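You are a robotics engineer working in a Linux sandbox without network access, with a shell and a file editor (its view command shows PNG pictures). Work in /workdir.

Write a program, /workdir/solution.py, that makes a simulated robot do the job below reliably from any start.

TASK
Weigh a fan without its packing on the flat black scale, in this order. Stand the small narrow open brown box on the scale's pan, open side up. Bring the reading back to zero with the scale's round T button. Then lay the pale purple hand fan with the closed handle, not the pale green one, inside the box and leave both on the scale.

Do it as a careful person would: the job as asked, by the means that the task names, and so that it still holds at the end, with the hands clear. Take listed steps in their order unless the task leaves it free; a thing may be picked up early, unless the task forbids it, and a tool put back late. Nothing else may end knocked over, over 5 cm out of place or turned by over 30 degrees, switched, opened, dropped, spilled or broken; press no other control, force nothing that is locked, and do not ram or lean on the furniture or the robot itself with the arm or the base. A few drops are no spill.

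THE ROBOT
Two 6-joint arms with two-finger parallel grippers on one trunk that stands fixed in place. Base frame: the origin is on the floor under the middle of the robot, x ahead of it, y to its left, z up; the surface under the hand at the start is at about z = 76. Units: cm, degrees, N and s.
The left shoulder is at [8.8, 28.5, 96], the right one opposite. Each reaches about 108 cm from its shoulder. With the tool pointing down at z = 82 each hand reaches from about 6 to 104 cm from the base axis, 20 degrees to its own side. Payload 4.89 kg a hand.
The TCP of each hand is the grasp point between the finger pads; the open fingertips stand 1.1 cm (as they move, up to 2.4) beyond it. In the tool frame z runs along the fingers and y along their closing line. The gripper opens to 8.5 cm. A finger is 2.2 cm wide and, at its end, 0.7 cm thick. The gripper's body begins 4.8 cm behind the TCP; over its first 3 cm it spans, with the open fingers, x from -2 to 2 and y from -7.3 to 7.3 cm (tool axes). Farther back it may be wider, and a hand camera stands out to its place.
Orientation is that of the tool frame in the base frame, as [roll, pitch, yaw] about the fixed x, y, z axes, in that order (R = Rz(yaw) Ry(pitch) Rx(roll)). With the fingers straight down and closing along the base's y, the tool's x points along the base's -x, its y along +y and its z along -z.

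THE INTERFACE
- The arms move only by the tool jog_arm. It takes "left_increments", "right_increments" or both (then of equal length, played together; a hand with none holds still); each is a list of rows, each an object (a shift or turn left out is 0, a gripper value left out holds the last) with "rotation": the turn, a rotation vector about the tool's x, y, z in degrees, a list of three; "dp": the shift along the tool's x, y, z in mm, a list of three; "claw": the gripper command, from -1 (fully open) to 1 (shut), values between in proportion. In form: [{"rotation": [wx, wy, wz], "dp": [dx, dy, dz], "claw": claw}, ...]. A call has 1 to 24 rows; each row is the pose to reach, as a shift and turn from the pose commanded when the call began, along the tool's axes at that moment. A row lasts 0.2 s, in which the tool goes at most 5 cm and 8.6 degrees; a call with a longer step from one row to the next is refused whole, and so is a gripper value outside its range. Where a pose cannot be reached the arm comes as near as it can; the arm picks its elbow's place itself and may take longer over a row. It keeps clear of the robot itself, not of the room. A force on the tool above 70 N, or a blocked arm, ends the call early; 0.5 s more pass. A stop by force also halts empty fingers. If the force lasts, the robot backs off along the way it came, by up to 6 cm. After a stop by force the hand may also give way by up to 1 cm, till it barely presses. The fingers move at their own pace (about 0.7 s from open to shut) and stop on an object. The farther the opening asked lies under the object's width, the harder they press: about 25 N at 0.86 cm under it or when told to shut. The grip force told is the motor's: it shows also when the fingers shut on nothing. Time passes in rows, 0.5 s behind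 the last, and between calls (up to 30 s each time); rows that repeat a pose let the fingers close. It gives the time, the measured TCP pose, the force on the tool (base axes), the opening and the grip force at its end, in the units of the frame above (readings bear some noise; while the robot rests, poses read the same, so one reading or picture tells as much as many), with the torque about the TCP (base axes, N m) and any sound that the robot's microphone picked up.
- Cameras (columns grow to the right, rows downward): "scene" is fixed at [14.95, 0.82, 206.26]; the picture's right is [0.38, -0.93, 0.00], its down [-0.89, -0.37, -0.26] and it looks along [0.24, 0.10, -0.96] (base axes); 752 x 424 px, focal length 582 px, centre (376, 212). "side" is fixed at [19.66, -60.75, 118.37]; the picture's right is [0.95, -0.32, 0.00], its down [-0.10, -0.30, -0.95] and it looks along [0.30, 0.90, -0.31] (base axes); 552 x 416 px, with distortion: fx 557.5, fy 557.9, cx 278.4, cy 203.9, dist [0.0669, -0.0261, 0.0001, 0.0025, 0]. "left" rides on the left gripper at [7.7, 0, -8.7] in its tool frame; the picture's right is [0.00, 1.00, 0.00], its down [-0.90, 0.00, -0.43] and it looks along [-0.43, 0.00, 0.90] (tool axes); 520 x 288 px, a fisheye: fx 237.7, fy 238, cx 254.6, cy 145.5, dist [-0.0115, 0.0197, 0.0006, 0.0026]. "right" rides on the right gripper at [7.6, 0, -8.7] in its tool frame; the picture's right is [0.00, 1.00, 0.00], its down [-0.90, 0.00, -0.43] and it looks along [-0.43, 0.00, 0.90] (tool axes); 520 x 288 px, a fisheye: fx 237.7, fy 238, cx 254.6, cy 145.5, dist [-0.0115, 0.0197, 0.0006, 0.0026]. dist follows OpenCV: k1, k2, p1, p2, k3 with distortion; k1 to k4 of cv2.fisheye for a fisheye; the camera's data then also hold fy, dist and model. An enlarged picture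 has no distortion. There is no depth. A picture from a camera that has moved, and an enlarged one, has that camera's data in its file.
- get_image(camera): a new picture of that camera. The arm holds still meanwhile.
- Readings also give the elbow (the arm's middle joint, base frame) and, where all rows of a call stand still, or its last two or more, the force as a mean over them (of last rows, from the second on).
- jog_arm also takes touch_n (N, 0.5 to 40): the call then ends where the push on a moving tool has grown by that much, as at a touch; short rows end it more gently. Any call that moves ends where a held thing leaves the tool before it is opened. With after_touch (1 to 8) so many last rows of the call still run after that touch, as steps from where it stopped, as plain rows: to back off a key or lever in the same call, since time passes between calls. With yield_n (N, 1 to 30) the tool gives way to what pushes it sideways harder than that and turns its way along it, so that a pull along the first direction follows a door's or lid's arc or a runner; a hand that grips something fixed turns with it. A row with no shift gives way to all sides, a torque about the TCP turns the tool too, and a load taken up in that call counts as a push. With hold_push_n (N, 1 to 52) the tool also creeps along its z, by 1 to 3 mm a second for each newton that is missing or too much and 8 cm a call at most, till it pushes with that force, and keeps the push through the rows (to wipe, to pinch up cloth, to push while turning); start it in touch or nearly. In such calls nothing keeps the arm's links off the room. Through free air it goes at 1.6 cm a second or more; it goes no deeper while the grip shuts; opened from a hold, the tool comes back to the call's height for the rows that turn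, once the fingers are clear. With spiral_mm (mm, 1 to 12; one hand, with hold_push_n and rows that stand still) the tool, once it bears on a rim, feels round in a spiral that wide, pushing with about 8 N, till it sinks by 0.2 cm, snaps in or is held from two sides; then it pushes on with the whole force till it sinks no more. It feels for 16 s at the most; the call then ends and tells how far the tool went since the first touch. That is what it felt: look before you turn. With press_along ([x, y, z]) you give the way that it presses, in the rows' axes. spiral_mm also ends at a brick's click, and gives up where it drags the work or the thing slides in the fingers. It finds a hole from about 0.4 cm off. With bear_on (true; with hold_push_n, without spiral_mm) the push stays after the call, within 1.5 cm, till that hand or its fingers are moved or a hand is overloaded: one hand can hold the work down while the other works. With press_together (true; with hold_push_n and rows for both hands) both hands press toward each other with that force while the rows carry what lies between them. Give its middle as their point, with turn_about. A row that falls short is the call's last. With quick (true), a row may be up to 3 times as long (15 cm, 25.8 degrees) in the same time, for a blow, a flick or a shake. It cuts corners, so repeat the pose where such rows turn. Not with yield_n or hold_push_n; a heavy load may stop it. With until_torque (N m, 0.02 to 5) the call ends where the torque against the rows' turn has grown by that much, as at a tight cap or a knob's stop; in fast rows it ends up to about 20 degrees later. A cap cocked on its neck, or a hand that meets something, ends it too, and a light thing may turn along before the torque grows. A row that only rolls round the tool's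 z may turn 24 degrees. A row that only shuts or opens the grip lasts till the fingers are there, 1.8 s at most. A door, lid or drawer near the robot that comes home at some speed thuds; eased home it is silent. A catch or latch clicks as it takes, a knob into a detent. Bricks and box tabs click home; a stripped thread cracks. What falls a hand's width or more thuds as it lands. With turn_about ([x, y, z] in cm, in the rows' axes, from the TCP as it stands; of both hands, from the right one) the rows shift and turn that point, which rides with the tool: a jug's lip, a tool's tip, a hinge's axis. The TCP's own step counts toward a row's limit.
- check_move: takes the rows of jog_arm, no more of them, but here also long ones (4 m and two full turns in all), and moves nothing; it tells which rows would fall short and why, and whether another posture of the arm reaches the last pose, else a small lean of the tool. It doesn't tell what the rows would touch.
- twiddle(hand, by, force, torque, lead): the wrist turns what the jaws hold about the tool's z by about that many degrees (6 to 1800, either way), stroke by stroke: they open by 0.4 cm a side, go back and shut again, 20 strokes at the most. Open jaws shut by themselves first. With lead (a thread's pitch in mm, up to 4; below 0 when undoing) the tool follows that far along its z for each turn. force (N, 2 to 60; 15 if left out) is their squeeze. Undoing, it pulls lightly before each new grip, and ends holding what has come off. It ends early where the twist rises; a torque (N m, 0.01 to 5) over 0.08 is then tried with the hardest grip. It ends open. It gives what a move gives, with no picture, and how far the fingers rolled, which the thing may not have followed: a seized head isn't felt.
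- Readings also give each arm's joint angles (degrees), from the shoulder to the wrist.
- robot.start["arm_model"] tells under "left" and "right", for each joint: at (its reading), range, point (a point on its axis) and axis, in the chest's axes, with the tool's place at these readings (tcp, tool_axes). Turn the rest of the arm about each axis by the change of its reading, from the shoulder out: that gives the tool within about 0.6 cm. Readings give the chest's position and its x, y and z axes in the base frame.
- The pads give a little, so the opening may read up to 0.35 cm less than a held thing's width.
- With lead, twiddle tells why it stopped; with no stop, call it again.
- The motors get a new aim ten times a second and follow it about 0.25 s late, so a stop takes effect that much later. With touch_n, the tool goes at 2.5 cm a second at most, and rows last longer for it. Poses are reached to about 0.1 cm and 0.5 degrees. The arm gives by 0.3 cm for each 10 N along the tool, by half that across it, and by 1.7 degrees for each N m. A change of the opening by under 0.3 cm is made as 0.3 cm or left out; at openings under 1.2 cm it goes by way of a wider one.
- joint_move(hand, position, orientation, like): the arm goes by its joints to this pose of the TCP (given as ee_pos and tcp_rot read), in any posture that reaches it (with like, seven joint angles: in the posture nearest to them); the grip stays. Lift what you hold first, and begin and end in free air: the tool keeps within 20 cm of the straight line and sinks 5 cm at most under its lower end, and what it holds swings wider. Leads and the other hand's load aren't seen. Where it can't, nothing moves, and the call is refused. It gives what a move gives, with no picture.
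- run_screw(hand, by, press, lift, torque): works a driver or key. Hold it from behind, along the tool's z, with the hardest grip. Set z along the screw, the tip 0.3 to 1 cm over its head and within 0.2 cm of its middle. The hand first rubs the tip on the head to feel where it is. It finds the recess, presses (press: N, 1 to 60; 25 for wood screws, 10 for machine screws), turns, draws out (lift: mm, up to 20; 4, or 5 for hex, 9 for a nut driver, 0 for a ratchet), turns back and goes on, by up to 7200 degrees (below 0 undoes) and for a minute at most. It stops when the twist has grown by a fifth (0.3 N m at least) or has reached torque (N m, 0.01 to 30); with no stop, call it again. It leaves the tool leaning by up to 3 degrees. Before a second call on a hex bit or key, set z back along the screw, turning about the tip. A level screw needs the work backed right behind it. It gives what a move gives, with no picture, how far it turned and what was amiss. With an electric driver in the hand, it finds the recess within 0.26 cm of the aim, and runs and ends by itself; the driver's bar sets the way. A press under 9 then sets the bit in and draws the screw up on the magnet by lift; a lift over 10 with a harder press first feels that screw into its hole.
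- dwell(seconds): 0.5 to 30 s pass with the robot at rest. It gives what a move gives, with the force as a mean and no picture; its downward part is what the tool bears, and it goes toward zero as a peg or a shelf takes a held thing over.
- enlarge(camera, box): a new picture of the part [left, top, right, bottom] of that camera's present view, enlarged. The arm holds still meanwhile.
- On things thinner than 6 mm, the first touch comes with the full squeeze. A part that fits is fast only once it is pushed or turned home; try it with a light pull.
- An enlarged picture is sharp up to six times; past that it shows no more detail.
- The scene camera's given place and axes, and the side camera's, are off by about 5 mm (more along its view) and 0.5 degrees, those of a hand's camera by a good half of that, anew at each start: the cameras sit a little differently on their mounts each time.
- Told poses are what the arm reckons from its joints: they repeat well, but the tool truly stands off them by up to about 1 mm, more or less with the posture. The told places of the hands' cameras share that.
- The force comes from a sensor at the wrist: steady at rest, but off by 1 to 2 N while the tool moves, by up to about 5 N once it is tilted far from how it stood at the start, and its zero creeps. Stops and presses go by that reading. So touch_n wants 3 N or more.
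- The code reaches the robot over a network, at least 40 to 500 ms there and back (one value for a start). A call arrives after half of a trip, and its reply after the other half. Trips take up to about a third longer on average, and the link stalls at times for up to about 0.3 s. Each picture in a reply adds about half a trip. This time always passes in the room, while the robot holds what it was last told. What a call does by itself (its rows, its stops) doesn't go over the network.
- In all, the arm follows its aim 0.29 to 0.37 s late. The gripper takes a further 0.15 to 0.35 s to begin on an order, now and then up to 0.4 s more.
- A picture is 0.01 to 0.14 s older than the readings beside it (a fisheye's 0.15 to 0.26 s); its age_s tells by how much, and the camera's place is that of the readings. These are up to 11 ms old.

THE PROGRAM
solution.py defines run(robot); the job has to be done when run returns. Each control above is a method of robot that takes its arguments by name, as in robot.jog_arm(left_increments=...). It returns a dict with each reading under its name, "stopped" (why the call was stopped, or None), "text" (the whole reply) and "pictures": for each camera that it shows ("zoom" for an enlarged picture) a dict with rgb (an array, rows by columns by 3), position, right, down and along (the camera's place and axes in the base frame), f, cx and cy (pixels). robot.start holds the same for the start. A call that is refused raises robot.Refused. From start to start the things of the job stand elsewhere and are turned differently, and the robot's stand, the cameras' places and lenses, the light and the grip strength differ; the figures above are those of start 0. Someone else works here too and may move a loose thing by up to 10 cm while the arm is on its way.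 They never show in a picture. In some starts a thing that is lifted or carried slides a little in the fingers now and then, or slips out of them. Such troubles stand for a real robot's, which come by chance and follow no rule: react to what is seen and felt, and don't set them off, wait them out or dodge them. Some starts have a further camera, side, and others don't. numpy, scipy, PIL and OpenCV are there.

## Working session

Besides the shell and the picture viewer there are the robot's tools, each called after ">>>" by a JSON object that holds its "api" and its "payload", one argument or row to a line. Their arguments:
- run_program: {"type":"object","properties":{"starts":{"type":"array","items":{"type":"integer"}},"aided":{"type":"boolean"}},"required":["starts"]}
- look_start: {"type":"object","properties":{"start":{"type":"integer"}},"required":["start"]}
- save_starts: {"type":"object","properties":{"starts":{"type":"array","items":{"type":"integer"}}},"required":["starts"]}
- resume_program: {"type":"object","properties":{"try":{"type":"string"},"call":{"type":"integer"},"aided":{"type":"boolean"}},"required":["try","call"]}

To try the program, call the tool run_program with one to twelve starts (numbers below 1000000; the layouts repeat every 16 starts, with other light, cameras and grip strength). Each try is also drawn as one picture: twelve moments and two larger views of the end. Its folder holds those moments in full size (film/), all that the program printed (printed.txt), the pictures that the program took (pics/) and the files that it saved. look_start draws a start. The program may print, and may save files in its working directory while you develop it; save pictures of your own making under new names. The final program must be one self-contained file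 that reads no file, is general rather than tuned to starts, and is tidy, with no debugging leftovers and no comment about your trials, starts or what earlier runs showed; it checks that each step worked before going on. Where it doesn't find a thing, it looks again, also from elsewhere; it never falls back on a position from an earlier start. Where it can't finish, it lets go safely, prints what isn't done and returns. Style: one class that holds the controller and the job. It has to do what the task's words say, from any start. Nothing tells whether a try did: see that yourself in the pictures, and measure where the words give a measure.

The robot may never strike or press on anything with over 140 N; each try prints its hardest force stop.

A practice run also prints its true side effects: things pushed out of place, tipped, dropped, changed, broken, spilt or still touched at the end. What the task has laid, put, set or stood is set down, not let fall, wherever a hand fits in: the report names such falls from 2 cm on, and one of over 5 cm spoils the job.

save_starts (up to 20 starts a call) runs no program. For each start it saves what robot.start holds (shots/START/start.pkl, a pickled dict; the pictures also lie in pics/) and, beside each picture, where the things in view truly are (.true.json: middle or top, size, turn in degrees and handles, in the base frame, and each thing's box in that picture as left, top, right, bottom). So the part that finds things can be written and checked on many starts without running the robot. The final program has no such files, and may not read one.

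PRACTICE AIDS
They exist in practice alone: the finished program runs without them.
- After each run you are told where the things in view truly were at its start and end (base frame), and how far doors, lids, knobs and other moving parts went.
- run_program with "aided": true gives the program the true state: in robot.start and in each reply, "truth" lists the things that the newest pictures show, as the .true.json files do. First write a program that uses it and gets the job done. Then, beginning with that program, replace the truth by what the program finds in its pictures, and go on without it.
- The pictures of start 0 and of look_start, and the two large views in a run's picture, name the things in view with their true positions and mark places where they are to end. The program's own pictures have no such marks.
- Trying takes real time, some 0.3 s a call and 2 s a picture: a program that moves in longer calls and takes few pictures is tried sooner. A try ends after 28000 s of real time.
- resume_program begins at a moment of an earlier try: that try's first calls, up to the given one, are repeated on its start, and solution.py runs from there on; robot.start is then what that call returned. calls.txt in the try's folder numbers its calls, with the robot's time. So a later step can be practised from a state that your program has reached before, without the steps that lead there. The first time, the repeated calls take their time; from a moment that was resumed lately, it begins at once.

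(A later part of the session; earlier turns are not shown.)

>>> {"api": "run_program", "payload": {
  "starts": [200,201,202,203,204,205,206,207,208,209,210,211]
}}

```text
start 200: the program ran to its end; ended at 189 s after 114 calls; force stops 0; side effects: none; picture: runs/026_start200/film.png
truly, at the start (base frame, cm): fan box middle [38.4, 27.1, 79.5], turned 66.0 degrees; bench scale pan top [65.8, -10.0, 77.8], turned -90.0 degrees; bench scale tare button middle [55.4, -15.5, 77.9], slid to -0.0 (shut 0.0, open 0.2); finished fan middle [66.0, 7.6, 79.2], turned -176.0 degrees; fan box top [38.4, 27.1, 76.1], turned 66.0 degrees; vane wheel middle [76.0, 43.0, 98.5], turned to 0.0 degrees (shut 0.0, open 360.0); handle cover middle [61.1, 24.0, 79.0], turned 180.0 degrees; finished fan middle [64.0, 24.0, 79.2], turned 180.0 degrees; bench scale middle [64.0, -10.0, 76.9], turned -90.0 degrees; handle cover middle [63.1, 7.4, 79.0], turned -176.0 degrees; rubber stamp middle [71.0, -27.0, 79.9], turned -90.0 degrees; lot card middle [58.0, -30.0, 76.1], turned -90.0 degrees; air tester switch middle [65.6, 60.0, 81.1], turned to 0.0 degrees (shut 0.0, open 90.0); zero key middle [53.8, 59.5, 78.5], slid to -0.0 (shut 0.0, open 0.2); tally counter middle [55.0, 62.0, 77.1], turned -90.0 degrees; count key middle [53.8, 63.6, 78.5], slid to -0.0 (shut 0.0, open 0.2)
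truly, at the end (base frame, cm): fan box middle [65.8, -10.3, 81.3], turned 1.0 degrees; bench scale pan top [65.8, -10.0, 77.8], turned -90.0 degrees; bench scale tare button middle [55.4, -15.5, 77.9], slid to -0.0 (shut 0.0, open 0.2); finished fan middle [65.9, -11.0, 81.4], turned -89.0 degrees; fan box top [65.8, -10.3, 77.9], turned 1.0 degrees; purple fan power button middle [65.9, -14.9, 81.6], slid to -0.0 (shut 0.0, open 0.1); handle cover middle [65.9, -13.8, 81.1], turned -89.0 degrees; bench scale middle [64.0, -10.0, 76.9], turned -90.0 degrees; rubber stamp middle [71.0, -27.0, 79.9], turned -90.0 degrees; lot card middle [58.0, -30.0, 76.1], turned -90.0 degrees; handle cover middle [61.1, 24.0, 79.0], turned 180.0 degrees; ink pad middle [69.0, -45.0, 76.8], turned -90.0 degrees; finished fan middle [64.0, 24.0, 79.2], turned 180.0 degrees; box lid middle [91.0, 12.0, 77.0], turned -90.0 degrees
truly, parts that move: bench scale tare button slides from 0 (shut) to 2 (open) mm: -0 at the start, -0 to 1.5 on the way, -0 at the end; vane wheel turns from 0 (shut) to 360 (open) degrees: 0 at the start, 0 to 0 on the way, 0 at the end; air tester switch turns from 0 (shut) to 90 (open) degrees: 0 at the start, 0 to 0 on the way, 0 at the end; zero key slides from 0 (shut) to 2 (open) mm: -0 at the start, -0 to -0 on the way, -0 at the end; count key slides from 0 (shut) to 2 (open) mm: -0 at the start, -0 to -0 on the way, -0 at the end; purple fan power button slides from 0 (shut) to 1 (open) mm: -0 at the start, -0 to -0 on the way, -0 at the end; green fan power button slides from 0 (shut) to 1 (open) mm: -0 at the start, -0 to -0 on the way, -0 at the end; fan impeller turns from 0 (shut) to 360 (open) degrees: -0 at the start, -7.6 to -0 on the way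, -7.6 at the end
Trouble: the box slipped out of the fingers.
Done.

start 201: the program ran to its end; ended at 132 s after 92 calls; force stops 0; side effects: none; picture: runs/026_start201/film.png
truly, at the start (base frame, cm): fan box middle [37.5, 5.9, 79.5], turned -111.0 degrees; bench scale pan top [65.8, 0.0, 77.8], turned -90.0 degrees; bench scale tare button middle [55.4, -5.5, 77.9], slid to -0.0 (shut 0.0, open 0.2); finished fan middle [66.0, 17.6, 79.2], turned -176.0 degrees; fan box top [37.5, 5.9, 76.1], turned -111.0 degrees; vane wheel middle [76.0, 53.0, 98.5], turned to 0.0 degrees (shut 0.0, open 360.0); fan impeller middle [69.0, 34.0, 78.3], turned to 0.0 degrees (shut 0.0, open 360.0); handle cover middle [61.1, 34.0, 79.0], turned 180.0 degrees; green fan power button middle [60.1, 34.0, 79.4], slid to -0.0 (shut 0.0, open 0.1); finished fan middle [64.0, 34.0, 79.2], turned 180.0 degrees; rubber stamp middle [71.0, -17.0, 79.9], turned -90.0 degrees; lot card middle [58.0, -20.0, 76.1], turned -90.0 degrees; ink pad middle [69.0, -35.0, 76.8], turned -90.0 degrees; handle cover middle [63.1, 17.4, 79.0], turned -176.0 degrees; purple fan power button middle [62.1, 17.4, 79.4], slid to -0.0 (shut 0.0, open 0.1); bench scale middle [64.0, 0.0, 76.9], turned -90.0 degrees
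truly, at the end (base frame, cm): fan box middle [65.9, -0.3, 81.3], turned -180.0 degrees; bench scale pan top [65.8, 0.0, 77.8], turned -90.0 degrees; bench scale tare button middle [55.4, -5.5, 77.9], slid to -0.0 (shut 0.0, open 0.2); finished fan middle [66.0, -1.0, 81.4], turned -89.0 degrees; fan box top [65.9, -0.3, 77.9], turned -180.0 degrees; purple fan power button middle [66.1, -4.9, 81.6], slid to -0.0 (shut 0.0, open 0.1); handle cover middle [66.0, -3.8, 81.1], turned -89.0 degrees; fan impeller middle [65.9, 4.1, 80.5], turned to -7.5 degrees (shut 0.0, open 360.0); bench scale middle [64.0, 0.0, 76.9], turned -90.0 degrees; rubber stamp middle [71.0, -17.0, 79.9], turned -90.0 degrees; lot card middle [58.0, -20.0, 76.1], turned -90.0 degrees; handle cover middle [61.1, 34.0, 79.0], turned 180.0 degrees; finished fan middle [64.0, 34.0, 79.2], turned 180.0 degrees; box lid middle [91.0, 22.0, 77.0], turned -90.0 degrees
truly, parts that move: bench scale tare button slides from 0 (shut) to 2 (open) mm: -0 at the start, -0 to 1.5 on the way, -0 at the end; vane wheel turns from 0 (shut) to 360 (open) degrees: 0 at the start, 0 to 0 on the way, 0 at the end; fan impeller turns from 0 (shut) to 360 (open) degrees: 0 at the start, -7.5 to 0 on the way, -7.5 at the end; green fan power button slides from 0 (shut) to 1 (open) mm: -0 at the start, -0 to -0 on the way, -0 at the end; purple fan power button slides from 0 (shut) to 1 (open) mm: -0 at the start, -0 to -0 on the way, -0 at the end; air tester switch turns from 0 (shut) to 90 (open) degrees: 0 at the start, 0 to 0 on the way, 0 at the end; zero key slides from 0 (shut) to 2 (open) mm: -0 at the start, -0 to -0 on the way, -0 at the end; fan impeller turns from 0 (shut) to 360 (open) degrees: -0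 at the start, -0 to -0 on the way, 0 at the end
Done.

start 202: the program ran to its end; ended at 147 s after 92 calls; force stops 0; side effects: none; picture: runs/026_start202/film.png
truly, at the start (base frame, cm): fan box middle [41.6, 1.4, 79.5], turned 161.0 degrees; bench scale pan top [70.8, -5.0, 77.8], turned -90.0 degrees; bench scale tare button middle [60.4, -10.5, 77.9], slid to -0.0 (shut 0.0, open 0.2); finished fan middle [71.0, 12.6, 79.2], turned -176.0 degrees; fan box top [41.6, 1.4, 76.1], turned 161.0 degrees; ink pad middle [74.0, -40.0, 76.8], turned -90.0 degrees; rubber stamp middle [76.0, -22.0, 79.9], turned -90.0 degrees; lot card middle [63.0, -25.0, 76.1], turned -90.0 degrees; handle cover middle [66.1, 29.0, 79.0], turned 180.0 degrees; finished fan middle [69.0, 29.0, 79.2], turned 180.0 degrees; purple fan power button middle [67.1, 12.4, 79.4], slid to -0.0 (shut 0.0, open 0.1); handle cover middle [68.1, 12.4, 79.0], turned -176.0 degrees; bench scale middle [69.0, -5.0, 76.9], turned -90.0 degrees; shipping carton middle [106.2, -23.5, 85.5], turned -90.0 degrees; air tester switch middle [70.6, 65.0, 81.1], turned to 0.0 degrees (shut 0.0, open 90.0); zero key middle [58.8, 64.5, 78.5], slid to -0.0 (shut 0.0, open 0.2)
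truly, at the end (base frame, cm): fan box middle [70.8, -5.1, 81.3], turned -180.0 degrees; bench scale pan top [70.8, -5.0, 77.8], turned -90.0 degrees; bench scale tare button middle [60.4, -10.5, 77.9], slid to -0.0 (shut 0.0, open 0.2); finished fan middle [70.8, -5.9, 81.4], turned -90.0 degrees; fan box top [70.8, -5.1, 77.9], turned -180.0 degrees; purple fan power button middle [70.8, -9.8, 81.6], slid to -0.0 (shut 0.0, open 0.1); handle cover middle [70.8, -8.7, 81.1], turned -90.0 degrees; bench scale middle [69.0, -5.0, 76.9], turned -90.0 degrees; rubber stamp middle [76.0, -22.0, 79.9], turned -90.0 degrees; lot card middle [63.0, -25.0, 76.1], turned -90.0 degrees; handle cover middle [66.1, 29.0, 79.0], turned 180.0 degrees; finished fan middle [69.0, 29.0, 79.2], turned 180.0 degrees; box lid middle [96.0, 17.0, 77.0], turned -90.0 degrees
truly, parts that move: bench scale tare button slides from 0 (shut) to 2 (open) mm: -0 at the start, -0 to 1.5 on the way, -0 at the end; purple fan power button slides from 0 (shut) to 1 (open) mm: -0 at the start, -0 to -0 on the way, -0 at the end; air tester switch turns from 0 (shut) to 90 (open) degrees: 0 at the start, 0 to 0 on the way, 0 at the end; zero key slides from 0 (shut) to 2 (open) mm: -0 at the start, -0 to -0 on the way, -0 at the end; green fan power button slides from 0 (shut) to 1 (open) mm: -0 at the start, -0 to -0 on the way, -0 at the end; fan impeller turns from 0 (shut) to 360 (open) degrees: -0 at the start, -7.8 to -0 on the way, -7.8 at the end; fan impeller turns from 0 (shut) to 360 (open) degrees: -0 at the start, -0 to -0 on the way, 0 at the end; fan impeller turns from 0 (shut) to 360 (open) degrees: 0 at the start, 0 to 0 on the way, 0 at the end
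Done.

start 203: the program ran to its end; ended at 199 s after 108 calls; force stops 0; side effects: none; picture: runs/026_start203/film.png
truly, at the start (base frame, cm): fan box middle [41.9, -9.0, 79.5], turned 75.0 degrees; bench scale pan top [65.8, -10.0, 77.8], turned -90.0 degrees; bench scale tare button middle [55.4, -15.5, 77.9], slid to -0.0 (shut 0.0, open 0.2); finished fan middle [66.0, 7.6, 79.2], turned -176.0 degrees; fan box top [41.9, -9.0, 76.1], turned 75.0 degrees; green fan power button middle [60.1, 24.0, 79.4], slid to -0.0 (shut 0.0, open 0.1); handle cover middle [61.1, 24.0, 79.0], turned 180.0 degrees; finished fan middle [64.0, 24.0, 79.2], turned 180.0 degrees; purple fan power button middle [62.1, 7.4, 79.4], slid to -0.0 (shut 0.0, open 0.1); handle cover middle [63.1, 7.4, 79.0], turned -176.0 degrees; vane wheel middle [76.0, 43.0, 98.5], turned to 0.0 degrees (shut 0.0, open 360.0); fan impeller middle [71.0, 8.0, 78.3], turned to -0.0 degrees (shut 0.0, open 360.0); lot card middle [58.0, -30.0, 76.1], turned -90.0 degrees; rubber stamp middle [71.0, -27.0, 79.9], turned -90.0 degrees; bench scale middle [64.0, -10.0, 76.9], turned -90.0 degrees; box lid middle [91.0, 12.0, 77.0], turned -90.0 degrees
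truly, at the end (base frame, cm): fan box middle [65.7, -10.3, 81.3], turned 1.0 degrees; bench scale pan top [65.8, -10.0, 77.8], turned -90.0 degrees; bench scale tare button middle [55.4, -15.5, 77.9], slid to -0.0 (shut 0.0, open 0.2); finished fan middle [65.9, -11.0, 81.4], turned -89.0 degrees; fan box top [65.7, -10.3, 77.9], turned 1.0 degrees; purple fan power button middle [66.0, -15.0, 81.6], slid to -0.0 (shut 0.0, open 0.1); handle cover middle [65.9, -13.9, 81.1], turned -89.0 degrees; bench scale middle [64.0, -10.0, 76.9], turned -90.0 degrees; rubber stamp middle [71.0, -27.0, 79.9], turned -90.0 degrees; lot card middle [58.0, -30.0, 76.1], turned -90.0 degrees; green fan power button middle [60.1, 24.0, 79.4], slid to -0.0 (shut 0.0, open 0.1); handle cover middle [61.1, 24.0, 79.0], turned 180.0 degrees; ink pad middle [69.0, -45.0, 76.8], turned -90.0 degrees; finished fan middle [64.0, 24.0, 79.2], turned 180.0 degrees; box lid middle [91.0, 12.0, 77.0], turned -90.0 degrees
truly, parts that move: bench scale tare button slides from 0 (shut) to 2 (open) mm: -0 at the start, -0 to 1.6 on the way, -0 at the end; green fan power button slides from 0 (shut) to 1 (open) mm: -0 at the start, -0 to -0 on the way, -0 at the end; purple fan power button slides from 0 (shut) to 1 (open) mm: -0 at the start, -0 to -0 on the way, -0 at the end; vane wheel turns from 0 (shut) to 360 (open) degrees: 0 at the start, 0 to 0 on the way, 0 at the end; fan impeller turns from 0 (shut) to 360 (open) degrees: -0 at the start, -7.6 to -0 on the way, -7.4 at the end; fan impeller turns from 0 (shut) to 360 (open) degrees: -0 at the start, -0 to -0 on the way, 0 at the end; fan impeller turns from 0 (shut) to 360 (open) degrees: 0 at the start, 0 to 0 on the way, 0 at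 the end; fan impeller turns from 0 (shut) to 360 (open) degrees: 0 at the start, 0 to 0 on the way, 0 at the end
Trouble: the box isn't where it was seen.
Done.

start 204: the program ran to its end; ended at 169 s after 108 calls; force stops 0; side effects: none; picture: runs/026_start204/film.png
truly, at the start (base frame, cm): fan box middle [36.6, 12.4, 79.5], turned -171.0 degrees; bench scale pan top [70.8, -5.0, 77.8], turned -90.0 degrees; bench scale tare button middle [60.4, -10.5, 77.9], slid to -0.0 (shut 0.0, open 0.2); finished fan middle [71.0, 12.6, 79.2], turned -176.0 degrees; fan box top [36.6, 12.4, 76.1], turned -171.0 degrees; handle cover middle [66.1, 29.0, 79.0], turned 180.0 degrees; finished fan middle [69.0, 29.0, 79.2], turned 180.0 degrees; vane wheel middle [81.0, 48.0, 98.5], turned to 0.0 degrees (shut 0.0, open 360.0); handle cover middle [68.1, 12.4, 79.0], turned -176.0 degrees; lot card middle [63.0, -25.0, 76.1], turned -90.0 degrees; bench scale middle [69.0, -5.0, 76.9], turned -90.0 degrees; rubber stamp middle [76.0, -22.0, 79.9], turned -90.0 degrees; zero key middle [58.8, 64.5, 78.5], slid to -0.0 (shut 0.0, open 0.2); air tester switch middle [70.6, 65.0, 81.1], turned to 0.0 degrees (shut 0.0, open 90.0)
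truly, at the end (base frame, cm): fan box middle [70.7, -5.1, 81.3], turned -179.0 degrees; bench scale pan top [70.8, -5.0, 77.8], turned -90.0 degrees; bench scale tare button middle [60.4, -10.5, 77.9], slid to -0.0 (shut 0.0, open 0.2); finished fan middle [70.7, -5.8, 81.4], turned -89.0 degrees; fan box top [70.7, -5.1, 77.9], turned -179.0 degrees; purple fan power button middle [70.8, -9.7, 81.6], slid to -0.0 (shut 0.0, open 0.1); handle cover middle [70.8, -8.7, 81.1], turned -89.0 degrees; bench scale middle [69.0, -5.0, 76.9], turned -90.0 degrees; rubber stamp middle [76.0, -22.0, 79.9], turned -90.0 degrees; lot card middle [63.0, -25.0, 76.1], turned -90.0 degrees; handle cover middle [66.1, 29.0, 79.0], turned 180.0 degrees; finished fan middle [69.0, 29.0, 79.2], turned 180.0 degrees; box lid middle [96.0, 17.0, 77.0], turned -90.0 degrees
truly, parts that move: bench scale tare button slides from 0 (shut) to 2 (open) mm: -0 at the start, -0 to 1.5 on the way, -0 at the end; vane wheel turns from 0 (shut) to 360 (open) degrees: 0 at the start, 0 to 0 on the way, 0 at the end; zero key slides from 0 (shut) to 2 (open) mm: -0 at the start, -0 to -0 on the way, -0 at the end; air tester switch turns from 0 (shut) to 90 (open) degrees: 0 at the start, 0 to 0 on the way, 0 at the end; purple fan power button slides from 0 (shut) to 1 (open) mm: -0 at the start, -0 to -0 on the way, -0 at the end; green fan power button slides from 0 (shut) to 1 (open) mm: -0 at the start, -0 to -0 on the way, -0 at the end; fan impeller turns from 0 (shut) to 360 (open) degrees: -0 at the start, -7.4 to -0 on the way, -7.4 at the end; fan impeller turns from 0 (shut) to 360 (open) degrees: -0 at the start, -0 to -0 on the way, -0 at the end
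Trouble: the box isn't where it was seen.
Done.

start 205: the program ran to its end; ended at 148 s after 96 calls; force stops 0; side effects: none; picture: runs/026_start205/film.png
truly, at the start (base frame, cm): fan box middle [39.3, 12.5, 79.5], turned -28.0 degrees; bench scale pan top [70.8, -5.0, 77.8], turned -90.0 degrees; bench scale tare button middle [60.4, -10.5, 77.9], slid to -0.0 (shut 0.0, open 0.2); finished fan middle [71.0, 12.6, 79.2], turned -176.0 degrees; fan box top [39.3, 12.5, 76.1], turned -28.0 degrees; lot card middle [63.0, -25.0, 76.1], turned -90.0 degrees; rubber stamp middle [76.0, -22.0, 79.9], turned -90.0 degrees; vane wheel middle [81.0, 48.0, 98.5], turned to 0.0 degrees (shut 0.0, open 360.0); ink pad middle [74.0, -40.0, 76.8], turned -90.0 degrees; green fan power button middle [65.1, 29.0, 79.4], slid to -0.0 (shut 0.0, open 0.1); handle cover middle [66.1, 29.0, 79.0], turned 180.0 degrees; bench scale middle [69.0, -5.0, 76.9], turned -90.0 degrees; finished fan middle [69.0, 29.0, 79.2], turned 180.0 degrees; purple fan power button middle [67.1, 12.4, 79.4], slid to -0.0 (shut 0.0, open 0.1); handle cover middle [68.1, 12.4, 79.0], turned -176.0 degrees
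truly, at the end (base frame, cm): fan box middle [70.8, -5.4, 81.3], turned 1.0 degrees; bench scale pan top [70.8, -5.0, 77.8], turned -90.0 degrees; bench scale tare button middle [60.4, -10.5, 77.9], slid to -0.0 (shut 0.0, open 0.2); finished fan middle [70.9, -6.1, 81.4], turned -89.0 degrees; fan box top [70.8, -5.3, 77.9], turned 1.0 degrees; purple fan power button middle [71.0, -10.0, 81.6], slid to -0.0 (shut 0.0, open 0.1); handle cover middle [71.0, -8.9, 81.1], turned -89.0 degrees; fan impeller middle [70.8, -1.0, 80.5], turned to -7.4 degrees (shut 0.0, open 360.0); bench scale middle [69.0, -5.0, 76.9], turned -90.0 degrees; rubber stamp middle [76.0, -22.0, 79.9], turned -90.0 degrees; lot card middle [63.0, -25.0, 76.1], turned -90.0 degrees; green fan power button middle [65.1, 29.0, 79.4], slid to -0.0 (shut 0.0, open 0.1); handle cover middle [66.1, 29.0, 79.0], turned 180.0 degrees; finished fan middle [69.0, 29.0, 79.2], turned 180.0 degrees; box lid middle [96.0, 17.0, 77.0], turned -90.0 degrees
truly, parts that move: bench scale tare button slides from 0 (shut) to 2 (open) mm: -0 at the start, -0 to 1.5 on the way, -0 at the end; vane wheel turns from 0 (shut) to 360 (open) degrees: 0 at the start, 0 to 0 on the way, 0 at the end; green fan power button slides from 0 (shut) to 1 (open) mm: -0 at the start, -0 to -0 on the way, -0 at the end; purple fan power button slides from 0 (shut) to 1 (open) mm: -0 at the start, -0 to -0 on the way, -0 at the end; zero key slides from 0 (shut) to 2 (open) mm: -0 at the start, -0 to -0 on the way, -0 at the end; air tester switch turns from 0 (shut) to 90 (open) degrees: 0 at the start, 0 to 0 on the way, 0 at the end; fan impeller turns from 0 (shut) to 360 (open) degrees: -0 at the start, -7.4 to -0 on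 the way, -7.4 at the end; fan impeller turns from 0 (shut) to 360 (open) degrees: -0 at the start, -0 to -0 on the way, -0 at the end
Done.

start 206: the program ran to its end; ended at 138 s after 92 calls; force stops 0; side effects: none; picture: runs/026_start206/film.png
truly, at the start (base frame, cm): fan box middle [33.4, 29.3, 79.5], turned -65.0 degrees; bench scale pan top [60.8, -10.0, 77.8], turned -90.0 degrees; bench scale tare button middle [50.4, -15.5, 77.9], slid to -0.0 (shut 0.0, open 0.2); finished fan middle [61.0, 7.6, 79.2], turned -176.0 degrees; fan box top [33.4, 29.3, 76.1], turned -65.0 degrees; vane wheel middle [71.0, 43.0, 98.5], turned to 0.0 degrees (shut 0.0, open 360.0); bench scale middle [59.0, -10.0, 76.9], turned -90.0 degrees; rubber stamp middle [66.0, -27.0, 79.9], turned -90.0 degrees; air tester switch middle [60.6, 60.0, 81.1], turned to 0.0 degrees (shut 0.0, open 90.0); lot card middle [53.0, -30.0, 76.1], turned -90.0 degrees; purple fan power button middle [57.1, 7.4, 79.4], slid to -0.0 (shut 0.0, open 0.1); handle cover middle [58.1, 7.4, 79.0], turned -176.0 degrees; zero key middle [48.8, 59.5, 78.5], slid to -0.0 (shut 0.0, open 0.2); count key middle [48.8, 63.6, 78.5], slid to -0.0 (shut 0.0, open 0.2); tally counter middle [50.0, 62.0, 77.1], turned -90.0 degrees; handle cover middle [56.1, 24.0, 79.0], turned 180.0 degrees
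truly, at the end (base frame, cm): fan box middle [60.8, -10.2, 81.3], turned -180.0 degrees; bench scale pan top [60.8, -10.0, 77.8], turned -90.0 degrees; bench scale tare button middle [50.4, -15.5, 77.9], slid to -0.0 (shut 0.0, open 0.2); finished fan middle [60.9, -10.9, 81.4], turned -90.0 degrees; fan box top [60.8, -10.2, 77.9], turned -180.0 degrees; purple fan power button middle [60.9, -14.8, 81.6], slid to -0.0 (shut 0.0, open 0.1); handle cover middle [60.9, -13.7, 81.1], turned -90.0 degrees; bench scale middle [59.0, -10.0, 76.9], turned -90.0 degrees; rubber stamp middle [66.0, -27.0, 79.9], turned -90.0 degrees; lot card middle [53.0, -30.0, 76.1], turned -90.0 degrees; ink pad middle [64.0, -45.0, 76.8], turned -90.0 degrees; handle cover middle [56.1, 24.0, 79.0], turned 180.0 degrees; finished fan middle [59.0, 24.0, 79.2], turned 180.0 degrees; box lid middle [86.0, 12.0, 77.0], turned -90.0 degrees
truly, parts that move: bench scale tare button slides from 0 (shut) to 2 (open) mm: -0 at the start, -0 to 1.5 on the way, -0 at the end; vane wheel turns from 0 (shut) to 360 (open) degrees: 0 at the start, 0 to 0 on the way, 0 at the end; air tester switch turns from 0 (shut) to 90 (open) degrees: 0 at the start, 0 to 0 on the way, 0 at the end; purple fan power button slides from 0 (shut) to 1 (open) mm: -0 at the start, -0 to -0 on the way, -0 at the end; zero key slides from 0 (shut) to 2 (open) mm: -0 at the start, -0 to -0 on the way, -0 at the end; count key slides from 0 (shut) to 2 (open) mm: -0 at the start, -0 to -0 on the way, -0 at the end; green fan power button slides from 0 (shut) to 1 (open) mm: -0 at the start, -0 to -0 on the way, -0 at the end; fan impeller turns from 0 (shut) to 360 (open) degrees: -0 at the start, -7.5 to -0 on the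 way, -7.5 at the end
Done.

start 207: the program ran to its end; ended at 139 s after 91 calls; force stops 0; side effects: none; picture: runs/026_start207/film.png
truly, at the start (base frame, cm): fan box middle [41.5, 31.4, 79.5], turned -66.0 degrees; bench scale pan top [70.8, 0.0, 77.8], turned -90.0 degrees; bench scale tare button middle [60.4, -5.5, 77.9], slid to -0.0 (shut 0.0, open 0.2); finished fan middle [71.0, 17.6, 79.2], turned -176.0 degrees; fan box top [41.5, 31.4, 76.1], turned -66.0 degrees; vane wheel middle [81.0, 53.0, 98.5], turned to 0.0 degrees (shut 0.0, open 360.0); zero key middle [58.8, 69.5, 78.5], slid to -0.0 (shut 0.0, open 0.2); handle cover middle [66.1, 34.0, 79.0], turned 180.0 degrees; air tester switch middle [70.6, 70.0, 81.1], turned to 0.0 degrees (shut 0.0, open 90.0); finished fan middle [69.0, 34.0, 79.2], turned 180.0 degrees; count key middle [58.8, 73.6, 78.5], slid to -0.0 (shut 0.0, open 0.2); tally counter middle [60.0, 72.0, 77.1], turned -90.0 degrees; lot card middle [63.0, -20.0, 76.1], turned -90.0 degrees; bench scale middle [69.0, 0.0, 76.9], turned -90.0 degrees; rubber stamp middle [76.0, -17.0, 79.9], turned -90.0 degrees; handle cover middle [68.1, 17.4, 79.0], turned -176.0 degrees
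truly, at the end (base frame, cm): fan box middle [70.7, -0.2, 81.3], turned -179.0 degrees; bench scale pan top [70.8, 0.0, 77.8], turned -90.0 degrees; bench scale tare button middle [60.4, -5.5, 77.9], slid to -0.0 (shut 0.0, open 0.2); finished fan middle [70.8, -0.9, 81.4], turned -88.0 degrees; fan box top [70.7, -0.2, 77.9], turned -179.0 degrees; purple fan power button middle [70.9, -4.8, 81.6], slid to -0.0 (shut 0.0, open 0.1); handle cover middle [70.9, -3.8, 81.1], turned -88.0 degrees; bench scale middle [69.0, 0.0, 76.9], turned -90.0 degrees; rubber stamp middle [76.0, -17.0, 79.9], turned -90.0 degrees; lot card middle [63.0, -20.0, 76.1], turned -90.0 degrees; handle cover middle [66.1, 34.0, 79.0], turned 180.0 degrees; finished fan middle [69.0, 34.0, 79.2], turned 180.0 degrees; box lid middle [96.0, 22.0, 77.0], turned -90.0 degrees
truly, parts that move: bench scale tare button slides from 0 (shut) to 2 (open) mm: -0 at the start, -0 to 1.6 on the way, -0 at the end; vane wheel turns from 0 (shut) to 360 (open) degrees: 0 at the start, 0 to 0 on the way, 0 at the end; zero key slides from 0 (shut) to 2 (open) mm: -0 at the start, -0 to -0 on the way, -0 at the end; air tester switch turns from 0 (shut) to 90 (open) degrees: 0 at the start, 0 to 0 on the way, 0 at the end; count key slides from 0 (shut) to 2 (open) mm: -0 at the start, -0 to -0 on the way, -0 at the end; fan impeller turns from 0 (shut) to 360 (open) degrees: -0 at the start, -7.6 to -0 on the way, -7.6 at the end; purple fan power button slides from 0 (shut) to 1 (open) mm: -0 at the start, -0 to -0 on the way, -0 at the end; green fan power button slides from 0 (shut) to 1 (open) mm: -0 at the start, -0 to -0 on the way, -0 at the end
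Done.

start 208: the program ran to its end; ended at 161 s after 111 calls; force stops 0; side effects: none; picture: runs/026_start208/film.png
truly, at the start (base frame, cm): fan box middle [40.5, 31.7, 79.5], turned 80.0 degrees; bench scale pan top [60.8, 0.0, 77.8], turned -90.0 degrees; bench scale tare button middle [50.4, -5.5, 77.9], slid to -0.0 (shut 0.0, open 0.2); finished fan middle [61.0, 17.6, 79.2], turned -176.0 degrees; fan box top [40.5, 31.7, 76.1], turned 80.0 degrees; vane wheel middle [71.0, 53.0, 98.5], turned to 0.0 degrees (shut 0.0, open 360.0); bench scale middle [59.0, 0.0, 76.9], turned -90.0 degrees; rubber stamp middle [66.0, -17.0, 79.9], turned -90.0 degrees; green fan power button middle [55.1, 34.0, 79.4], slid to -0.0 (shut 0.0, open 0.1); handle cover middle [56.1, 34.0, 79.0], turned 180.0 degrees; lot card middle [53.0, -20.0, 76.1], turned -90.0 degrees; finished fan middle [59.0, 34.0, 79.2], turned 180.0 degrees; purple fan power button middle [57.1, 17.4, 79.4], slid to -0.0 (shut 0.0, open 0.1); handle cover middle [58.1, 17.4, 79.0], turned -176.0 degrees; air tester switch middle [60.6, 70.0, 81.1], turned to 0.0 degrees (shut 0.0, open 90.0); zero key middle [48.8, 69.5, 78.5], slid to -0.0 (shut 0.0, open 0.2)
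truly, at the end (base frame, cm): fan box middle [60.8, -0.2, 81.3], turned 0.0 degrees; bench scale pan top [60.8, 0.0, 77.8], turned -90.0 degrees; bench scale tare button middle [50.4, -5.5, 77.9], slid to -0.0 (shut 0.0, open 0.2); finished fan middle [60.8, -0.9, 81.4], turned -89.0 degrees; fan box top [60.8, -0.2, 77.9], turned 0.0 degrees; purple fan power button middle [60.9, -4.8, 81.6], slid to -0.0 (shut 0.0, open 0.1); handle cover middle [60.8, -3.8, 81.1], turned -89.0 degrees; fan impeller middle [60.8, 4.1, 80.5], turned to -7.7 degrees (shut 0.0, open 360.0); bench scale middle [59.0, 0.0, 76.9], turned -90.0 degrees; rubber stamp middle [66.0, -17.0, 79.9], turned -90.0 degrees; lot card middle [53.0, -20.0, 76.1], turned -90.0 degrees; ink pad middle [64.0, -35.0, 76.8], turned -90.0 degrees; green fan power button middle [55.1, 34.0, 79.4], slid to -0.0 (shut 0.0, open 0.1); handle cover middle [56.1, 34.0, 79.0], turned 180.0 degrees; finished fan middle [59.0, 34.0, 79.2], turned 180.0 degrees; box lid middle [86.0, 22.0, 77.0], turned -90.0 degrees
truly, parts that move: bench scale tare button slides from 0 (shut) to 2 (open) mm: -0 at the start, -0 to 1.5 on the way, -0 at the end; vane wheel turns from 0 (shut) to 360 (open) degrees: 0 at the start, 0 to 0 on the way, 0 at the end; green fan power button slides from 0 (shut) to 1 (open) mm: -0 at the start, -0 to -0 on the way, -0 at the end; purple fan power button slides from 0 (shut) to 1 (open) mm: -0 at the start, -0 to -0 on the way, -0 at the end; air tester switch turns from 0 (shut) to 90 (open) degrees: 0 at the start, 0 to 0 on the way, 0 at the end; zero key slides from 0 (shut) to 2 (open) mm: -0 at the start, -0 to -0 on the way, -0 at the end; count key slides from 0 (shut) to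 2 (open) mm: -0 at the start, -0 to -0 on the way, -0 at the end; fan impeller turns from 0 (shut) to 360 (open) degrees: -0 at the start, -7.7 to -0 on the way, -7.7 at the end
Trouble: the box isn't where it was seen.
Done.

start 209: the program ran to its end; ended at 161 s after 92 calls; force stops 0; side effects: none; picture: runs/026_start209/film.png
truly, at the start (base frame, cm): fan box middle [36.2, 34.6, 79.5], turned 25.0 degrees; bench scale pan top [65.8, -5.0, 77.8], turned -90.0 degrees; bench scale tare button middle [55.4, -10.5, 77.9], slid to -0.0 (shut 0.0, open 0.2); finished fan middle [66.0, 12.6, 79.2], turned -176.0 degrees; fan box top [36.2, 34.6, 76.1], turned 25.0 degrees; vane wheel middle [76.0, 48.0, 98.5], turned to 0.0 degrees (shut 0.0, open 360.0); green fan power button middle [60.1, 29.0, 79.4], slid to -0.0 (shut 0.0, open 0.1); handle cover middle [61.1, 29.0, 79.0], turned 180.0 degrees; finished fan middle [64.0, 29.0, 79.2], turned 180.0 degrees; fan impeller middle [69.0, 29.0, 78.3], turned to 0.0 degrees (shut 0.0, open 360.0); bench scale middle [64.0, -5.0, 76.9], turned -90.0 degrees; air tester switch middle [65.6, 65.0, 81.1], turned to 0.0 degrees (shut 0.0, open 90.0); purple fan power button middle [62.1, 12.4, 79.4], slid to -0.0 (shut 0.0, open 0.1); handle cover middle [63.1, 12.4, 79.0], turned -176.0 degrees; zero key middle [53.8, 64.5, 78.5], slid to -0.0 (shut 0.0, open 0.2); fan impeller middle [71.0, 13.0, 78.3], turned to -0.0 degrees (shut 0.0, open 360.0)
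truly, at the end (base frame, cm): fan box middle [65.9, -5.2, 81.3], turned 1.0 degrees; bench scale pan top [65.8, -5.0, 77.8], turned -90.0 degrees; bench scale tare button middle [55.4, -10.5, 77.9], slid to -0.0 (shut 0.0, open 0.2); finished fan middle [65.9, -6.0, 81.4], turned -89.0 degrees; fan box top [65.9, -5.2, 77.9], turned 1.0 degrees; purple fan power button middle [66.0, -9.9, 81.6], slid to -0.0 (shut 0.0, open 0.1); handle cover middle [65.9, -8.8, 81.1], turned -89.0 degrees; fan impeller middle [65.9, -0.9, 80.5], turned to -7.6 degrees (shut 0.0, open 360.0); bench scale middle [64.0, -5.0, 76.9], turned -90.0 degrees; rubber stamp middle [71.0, -22.0, 79.9], turned -90.0 degrees; lot card middle [58.0, -25.0, 76.1], turned -90.0 degrees; green fan power button middle [60.1, 29.0, 79.4], slid to -0.0 (shut 0.0, open 0.1); handle cover middle [61.1, 29.0, 79.0], turned 180.0 degrees; finished fan middle [64.0, 29.0, 79.2], turned 180.0 degrees; ink pad middle [69.0, -40.0, 76.8], turned -90.0 degrees; fan impeller middle [69.0, 29.0, 78.3], turned to 0.0 degrees (shut 0.0, open 360.0)
truly, parts that move: bench scale tare button slides from 0 (shut) to 2 (open) mm: -0 at the start, -0 to 1.5 on the way, -0 at the end; vane wheel turns from 0 (shut) to 360 (open) degrees: 0 at the start, 0 to 0 on the way, 0 at the end; green fan power button slides from 0 (shut) to 1 (open) mm: -0 at the start, -0 to -0 on the way, -0 at the end; fan impeller turns from 0 (shut) to 360 (open) degrees: 0 at the start, 0 to 0 on the way, 0 at the end; air tester switch turns from 0 (shut) to 90 (open) degrees: 0 at the start, 0 to 0 on the way, 0 at the end; purple fan power button slides from 0 (shut) to 1 (open) mm: -0 at the start, -0 to -0 on the way, -0 at the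 end; zero key slides from 0 (shut) to 2 (open) mm: -0 at the start, -0 to -0 on the way, -0 at the end; fan impeller turns from 0 (shut) to 360 (open) degrees: -0 at the start, -0 to -0 on the way, -0 at the end
Done.

start 210: the program ran to its end; ended at 154 s after 92 calls; force stops 0; side effects: none; picture: runs/026_start210/film.png
truly, at the start (base frame, cm): fan box middle [45.1, 37.4, 79.5], turned -156.0 degrees; bench scale pan top [65.8, 0.0, 77.8], turned -90.0 degrees; bench scale tare button middle [55.4, -5.5, 77.9], slid to -0.0 (shut 0.0, open 0.2); finished fan middle [66.0, 17.6, 79.2], turned -176.0 degrees; fan box top [45.1, 37.4, 76.1], turned -156.0 degrees; vane wheel middle [76.0, 53.0, 98.5], turned to 0.0 degrees (shut 0.0, open 360.0); green fan power button middle [60.1, 34.0, 79.4], slid to -0.0 (shut 0.0, open 0.1); handle cover middle [61.1, 34.0, 79.0], turned 180.0 degrees; finished fan middle [64.0, 34.0, 79.2], turned 180.0 degrees; bench scale middle [64.0, 0.0, 76.9], turned -90.0 degrees; lot card middle [58.0, -20.0, 76.1], turned -90.0 degrees; rubber stamp middle [71.0, -17.0, 79.9], turned -90.0 degrees; zero key middle [53.8, 69.5, 78.5], slid to -0.0 (shut 0.0, open 0.2); purple fan power button middle [62.1, 17.4, 79.4], slid to -0.0 (shut 0.0, open 0.1); air tester switch middle [65.6, 70.0, 81.1], turned to 0.0 degrees (shut 0.0, open 90.0); handle cover middle [63.1, 17.4, 79.0], turned -176.0 degrees
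truly, at the end (base frame, cm): fan box middle [65.8, -0.5, 81.3], turned -179.0 degrees; bench scale pan top [65.8, 0.0, 77.8], turned -90.0 degrees; bench scale tare button middle [55.4, -5.5, 77.9], slid to -0.0 (shut 0.0, open 0.2); finished fan middle [66.0, -1.3, 81.4], turned -89.0 degrees; fan box top [65.8, -0.5, 77.9], turned -179.0 degrees; purple fan power button middle [66.0, -5.2, 81.6], slid to -0.0 (shut 0.0, open 0.1); handle cover middle [66.0, -4.1, 81.1], turned -89.0 degrees; bench scale middle [64.0, 0.0, 76.9], turned -90.0 degrees; rubber stamp middle [71.0, -17.0, 79.9], turned -90.0 degrees; lot card middle [58.0, -20.0, 76.1], turned -90.0 degrees; green fan power button middle [60.1, 34.0, 79.4], slid to -0.0 (shut 0.0, open 0.1); handle cover middle [61.1, 34.0, 79.0], turned 180.0 degrees; finished fan middle [64.0, 34.0, 79.2], turned 180.0 degrees; box lid middle [91.0, 22.0, 77.0], turned -90.0 degrees
truly, parts that move: bench scale tare button slides from 0 (shut) to 2 (open) mm: -0 at the start, -0 to 1.5 on the way, -0 at the end; vane wheel turns from 0 (shut) to 360 (open) degrees: 0 at the start, 0 to 0 on the way, 0 at the end; green fan power button slides from 0 (shut) to 1 (open) mm: -0 at the start, -0 to -0 on the way, -0 at the end; zero key slides from 0 (shut) to 2 (open) mm: -0 at the start, -0 to -0 on the way, -0 at the end; purple fan power button slides from 0 (shut) to 1 (open) mm: -0 at the start, -0 to -0 on the way, -0 at the end; air tester switch turns from 0 (shut) to 90 (open) degrees: 0 at the start, 0 to 0 on the way, 0 at the end; count key slides from 0 (shut) to 2 (open) mm: -0 at the start, -0 to -0 on the way, -0 at the end; fan impeller turns from 0 (shut) to 360 (open) degrees: -0 at the start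, -7.7 to -0 on the way, -7.7 at the end
Done.

start 211: the program ran to its end; ended at 159 s after 112 calls; force stops 0; side effects: none; picture: runs/026_start211/film.png
truly, at the start (base frame, cm): fan box middle [35.1, -6.3, 79.5], turned 2.0 degrees; bench scale pan top [65.8, -5.0, 77.8], turned -90.0 degrees; bench scale tare button middle [55.4, -10.5, 77.9], slid to -0.0 (shut 0.0, open 0.2); finished fan middle [66.0, 12.6, 79.2], turned -176.0 degrees; fan box top [35.1, -6.3, 76.1], turned 2.0 degrees; purple fan power button middle [62.1, 12.4, 79.4], slid to -0.0 (shut 0.0, open 0.1); handle cover middle [63.1, 12.4, 79.0], turned -176.0 degrees; green fan power button middle [60.1, 29.0, 79.4], slid to -0.0 (shut 0.0, open 0.1); handle cover middle [61.1, 29.0, 79.0], turned 180.0 degrees; finished fan middle [64.0, 29.0, 79.2], turned 180.0 degrees; bench scale middle [64.0, -5.0, 76.9], turned -90.0 degrees; lot card middle [58.0, -25.0, 76.1], turned -90.0 degrees; ink pad middle [69.0, -40.0, 76.8], turned -90.0 degrees; rubber stamp middle [71.0, -22.0, 79.9], turned -90.0 degrees; vane wheel middle [76.0, 48.0, 98.5], turned to 0.0 degrees (shut 0.0, open 360.0)
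truly, at the end (base frame, cm): fan box middle [65.7, -5.3, 81.3], turned 1.0 degrees; bench scale pan top [65.8, -5.0, 77.8], turned -90.0 degrees; bench scale tare button middle [55.4, -10.5, 77.9], slid to -0.0 (shut 0.0, open 0.2); finished fan middle [65.7, -6.0, 81.4], turned -89.0 degrees; fan box top [65.7, -5.3, 77.9], turned 1.0 degrees; purple fan power button middle [65.7, -9.9, 81.6], slid to -0.0 (shut 0.0, open 0.1); handle cover middle [65.7, -8.9, 81.1], turned -89.0 degrees; fan impeller middle [65.6, -1.0, 80.5], turned to -7.6 degrees (shut 0.0, open 360.0); bench scale middle [64.0, -5.0, 76.9], turned -90.0 degrees; rubber stamp middle [71.0, -22.0, 79.9], turned -90.0 degrees; lot card middle [58.0, -25.0, 76.1], turned -90.0 degrees; green fan power button middle [60.1, 29.0, 79.4], slid to -0.0 (shut 0.0, open 0.1); handle cover middle [61.1, 29.0, 79.0], turned 180.0 degrees; finished fan middle [64.0, 29.0, 79.2], turned 180.0 degrees; ink pad middle [69.0, -40.0, 76.8], turned -90.0 degrees; box lid middle [91.0, 17.0, 77.0], turned -90.0 degrees
truly, parts that move: bench scale tare button slides from 0 (shut) to 2 (open) mm: -0 at the start, -0 to 1.5 on the way, -0 at the end; purple fan power button slides from 0 (shut) to 1 (open) mm: -0 at the start, -0 to -0 on the way, -0 at the end; green fan power button slides from 0 (shut) to 1 (open) mm: -0 at the start, -0 to -0 on the way, -0 at the end; vane wheel turns from 0 (shut) to 360 (open) degrees: 0 at the start, 0 to 0 on the way, 0 at the end; fan impeller turns from 0 (shut) to 360 (open) degrees: -0 at the start, -7.6 to -0 on the way, -7.6 at the end; fan impeller turns from 0 (shut) to 360 (open) degrees: -0 at the start, -0 to -0 on the way, -0 at the end; fan impeller turns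 from 0 (shut) to 360 (open) degrees: 0 at the start, 0 to 0 on the way, 0 at the end; fan impeller turns from 0 (shut) to 360 (open) degrees: -0 at the start, -0 to -0 on the way, -0 at the end
Trouble: the box isn't where it was seen.
Done.
```

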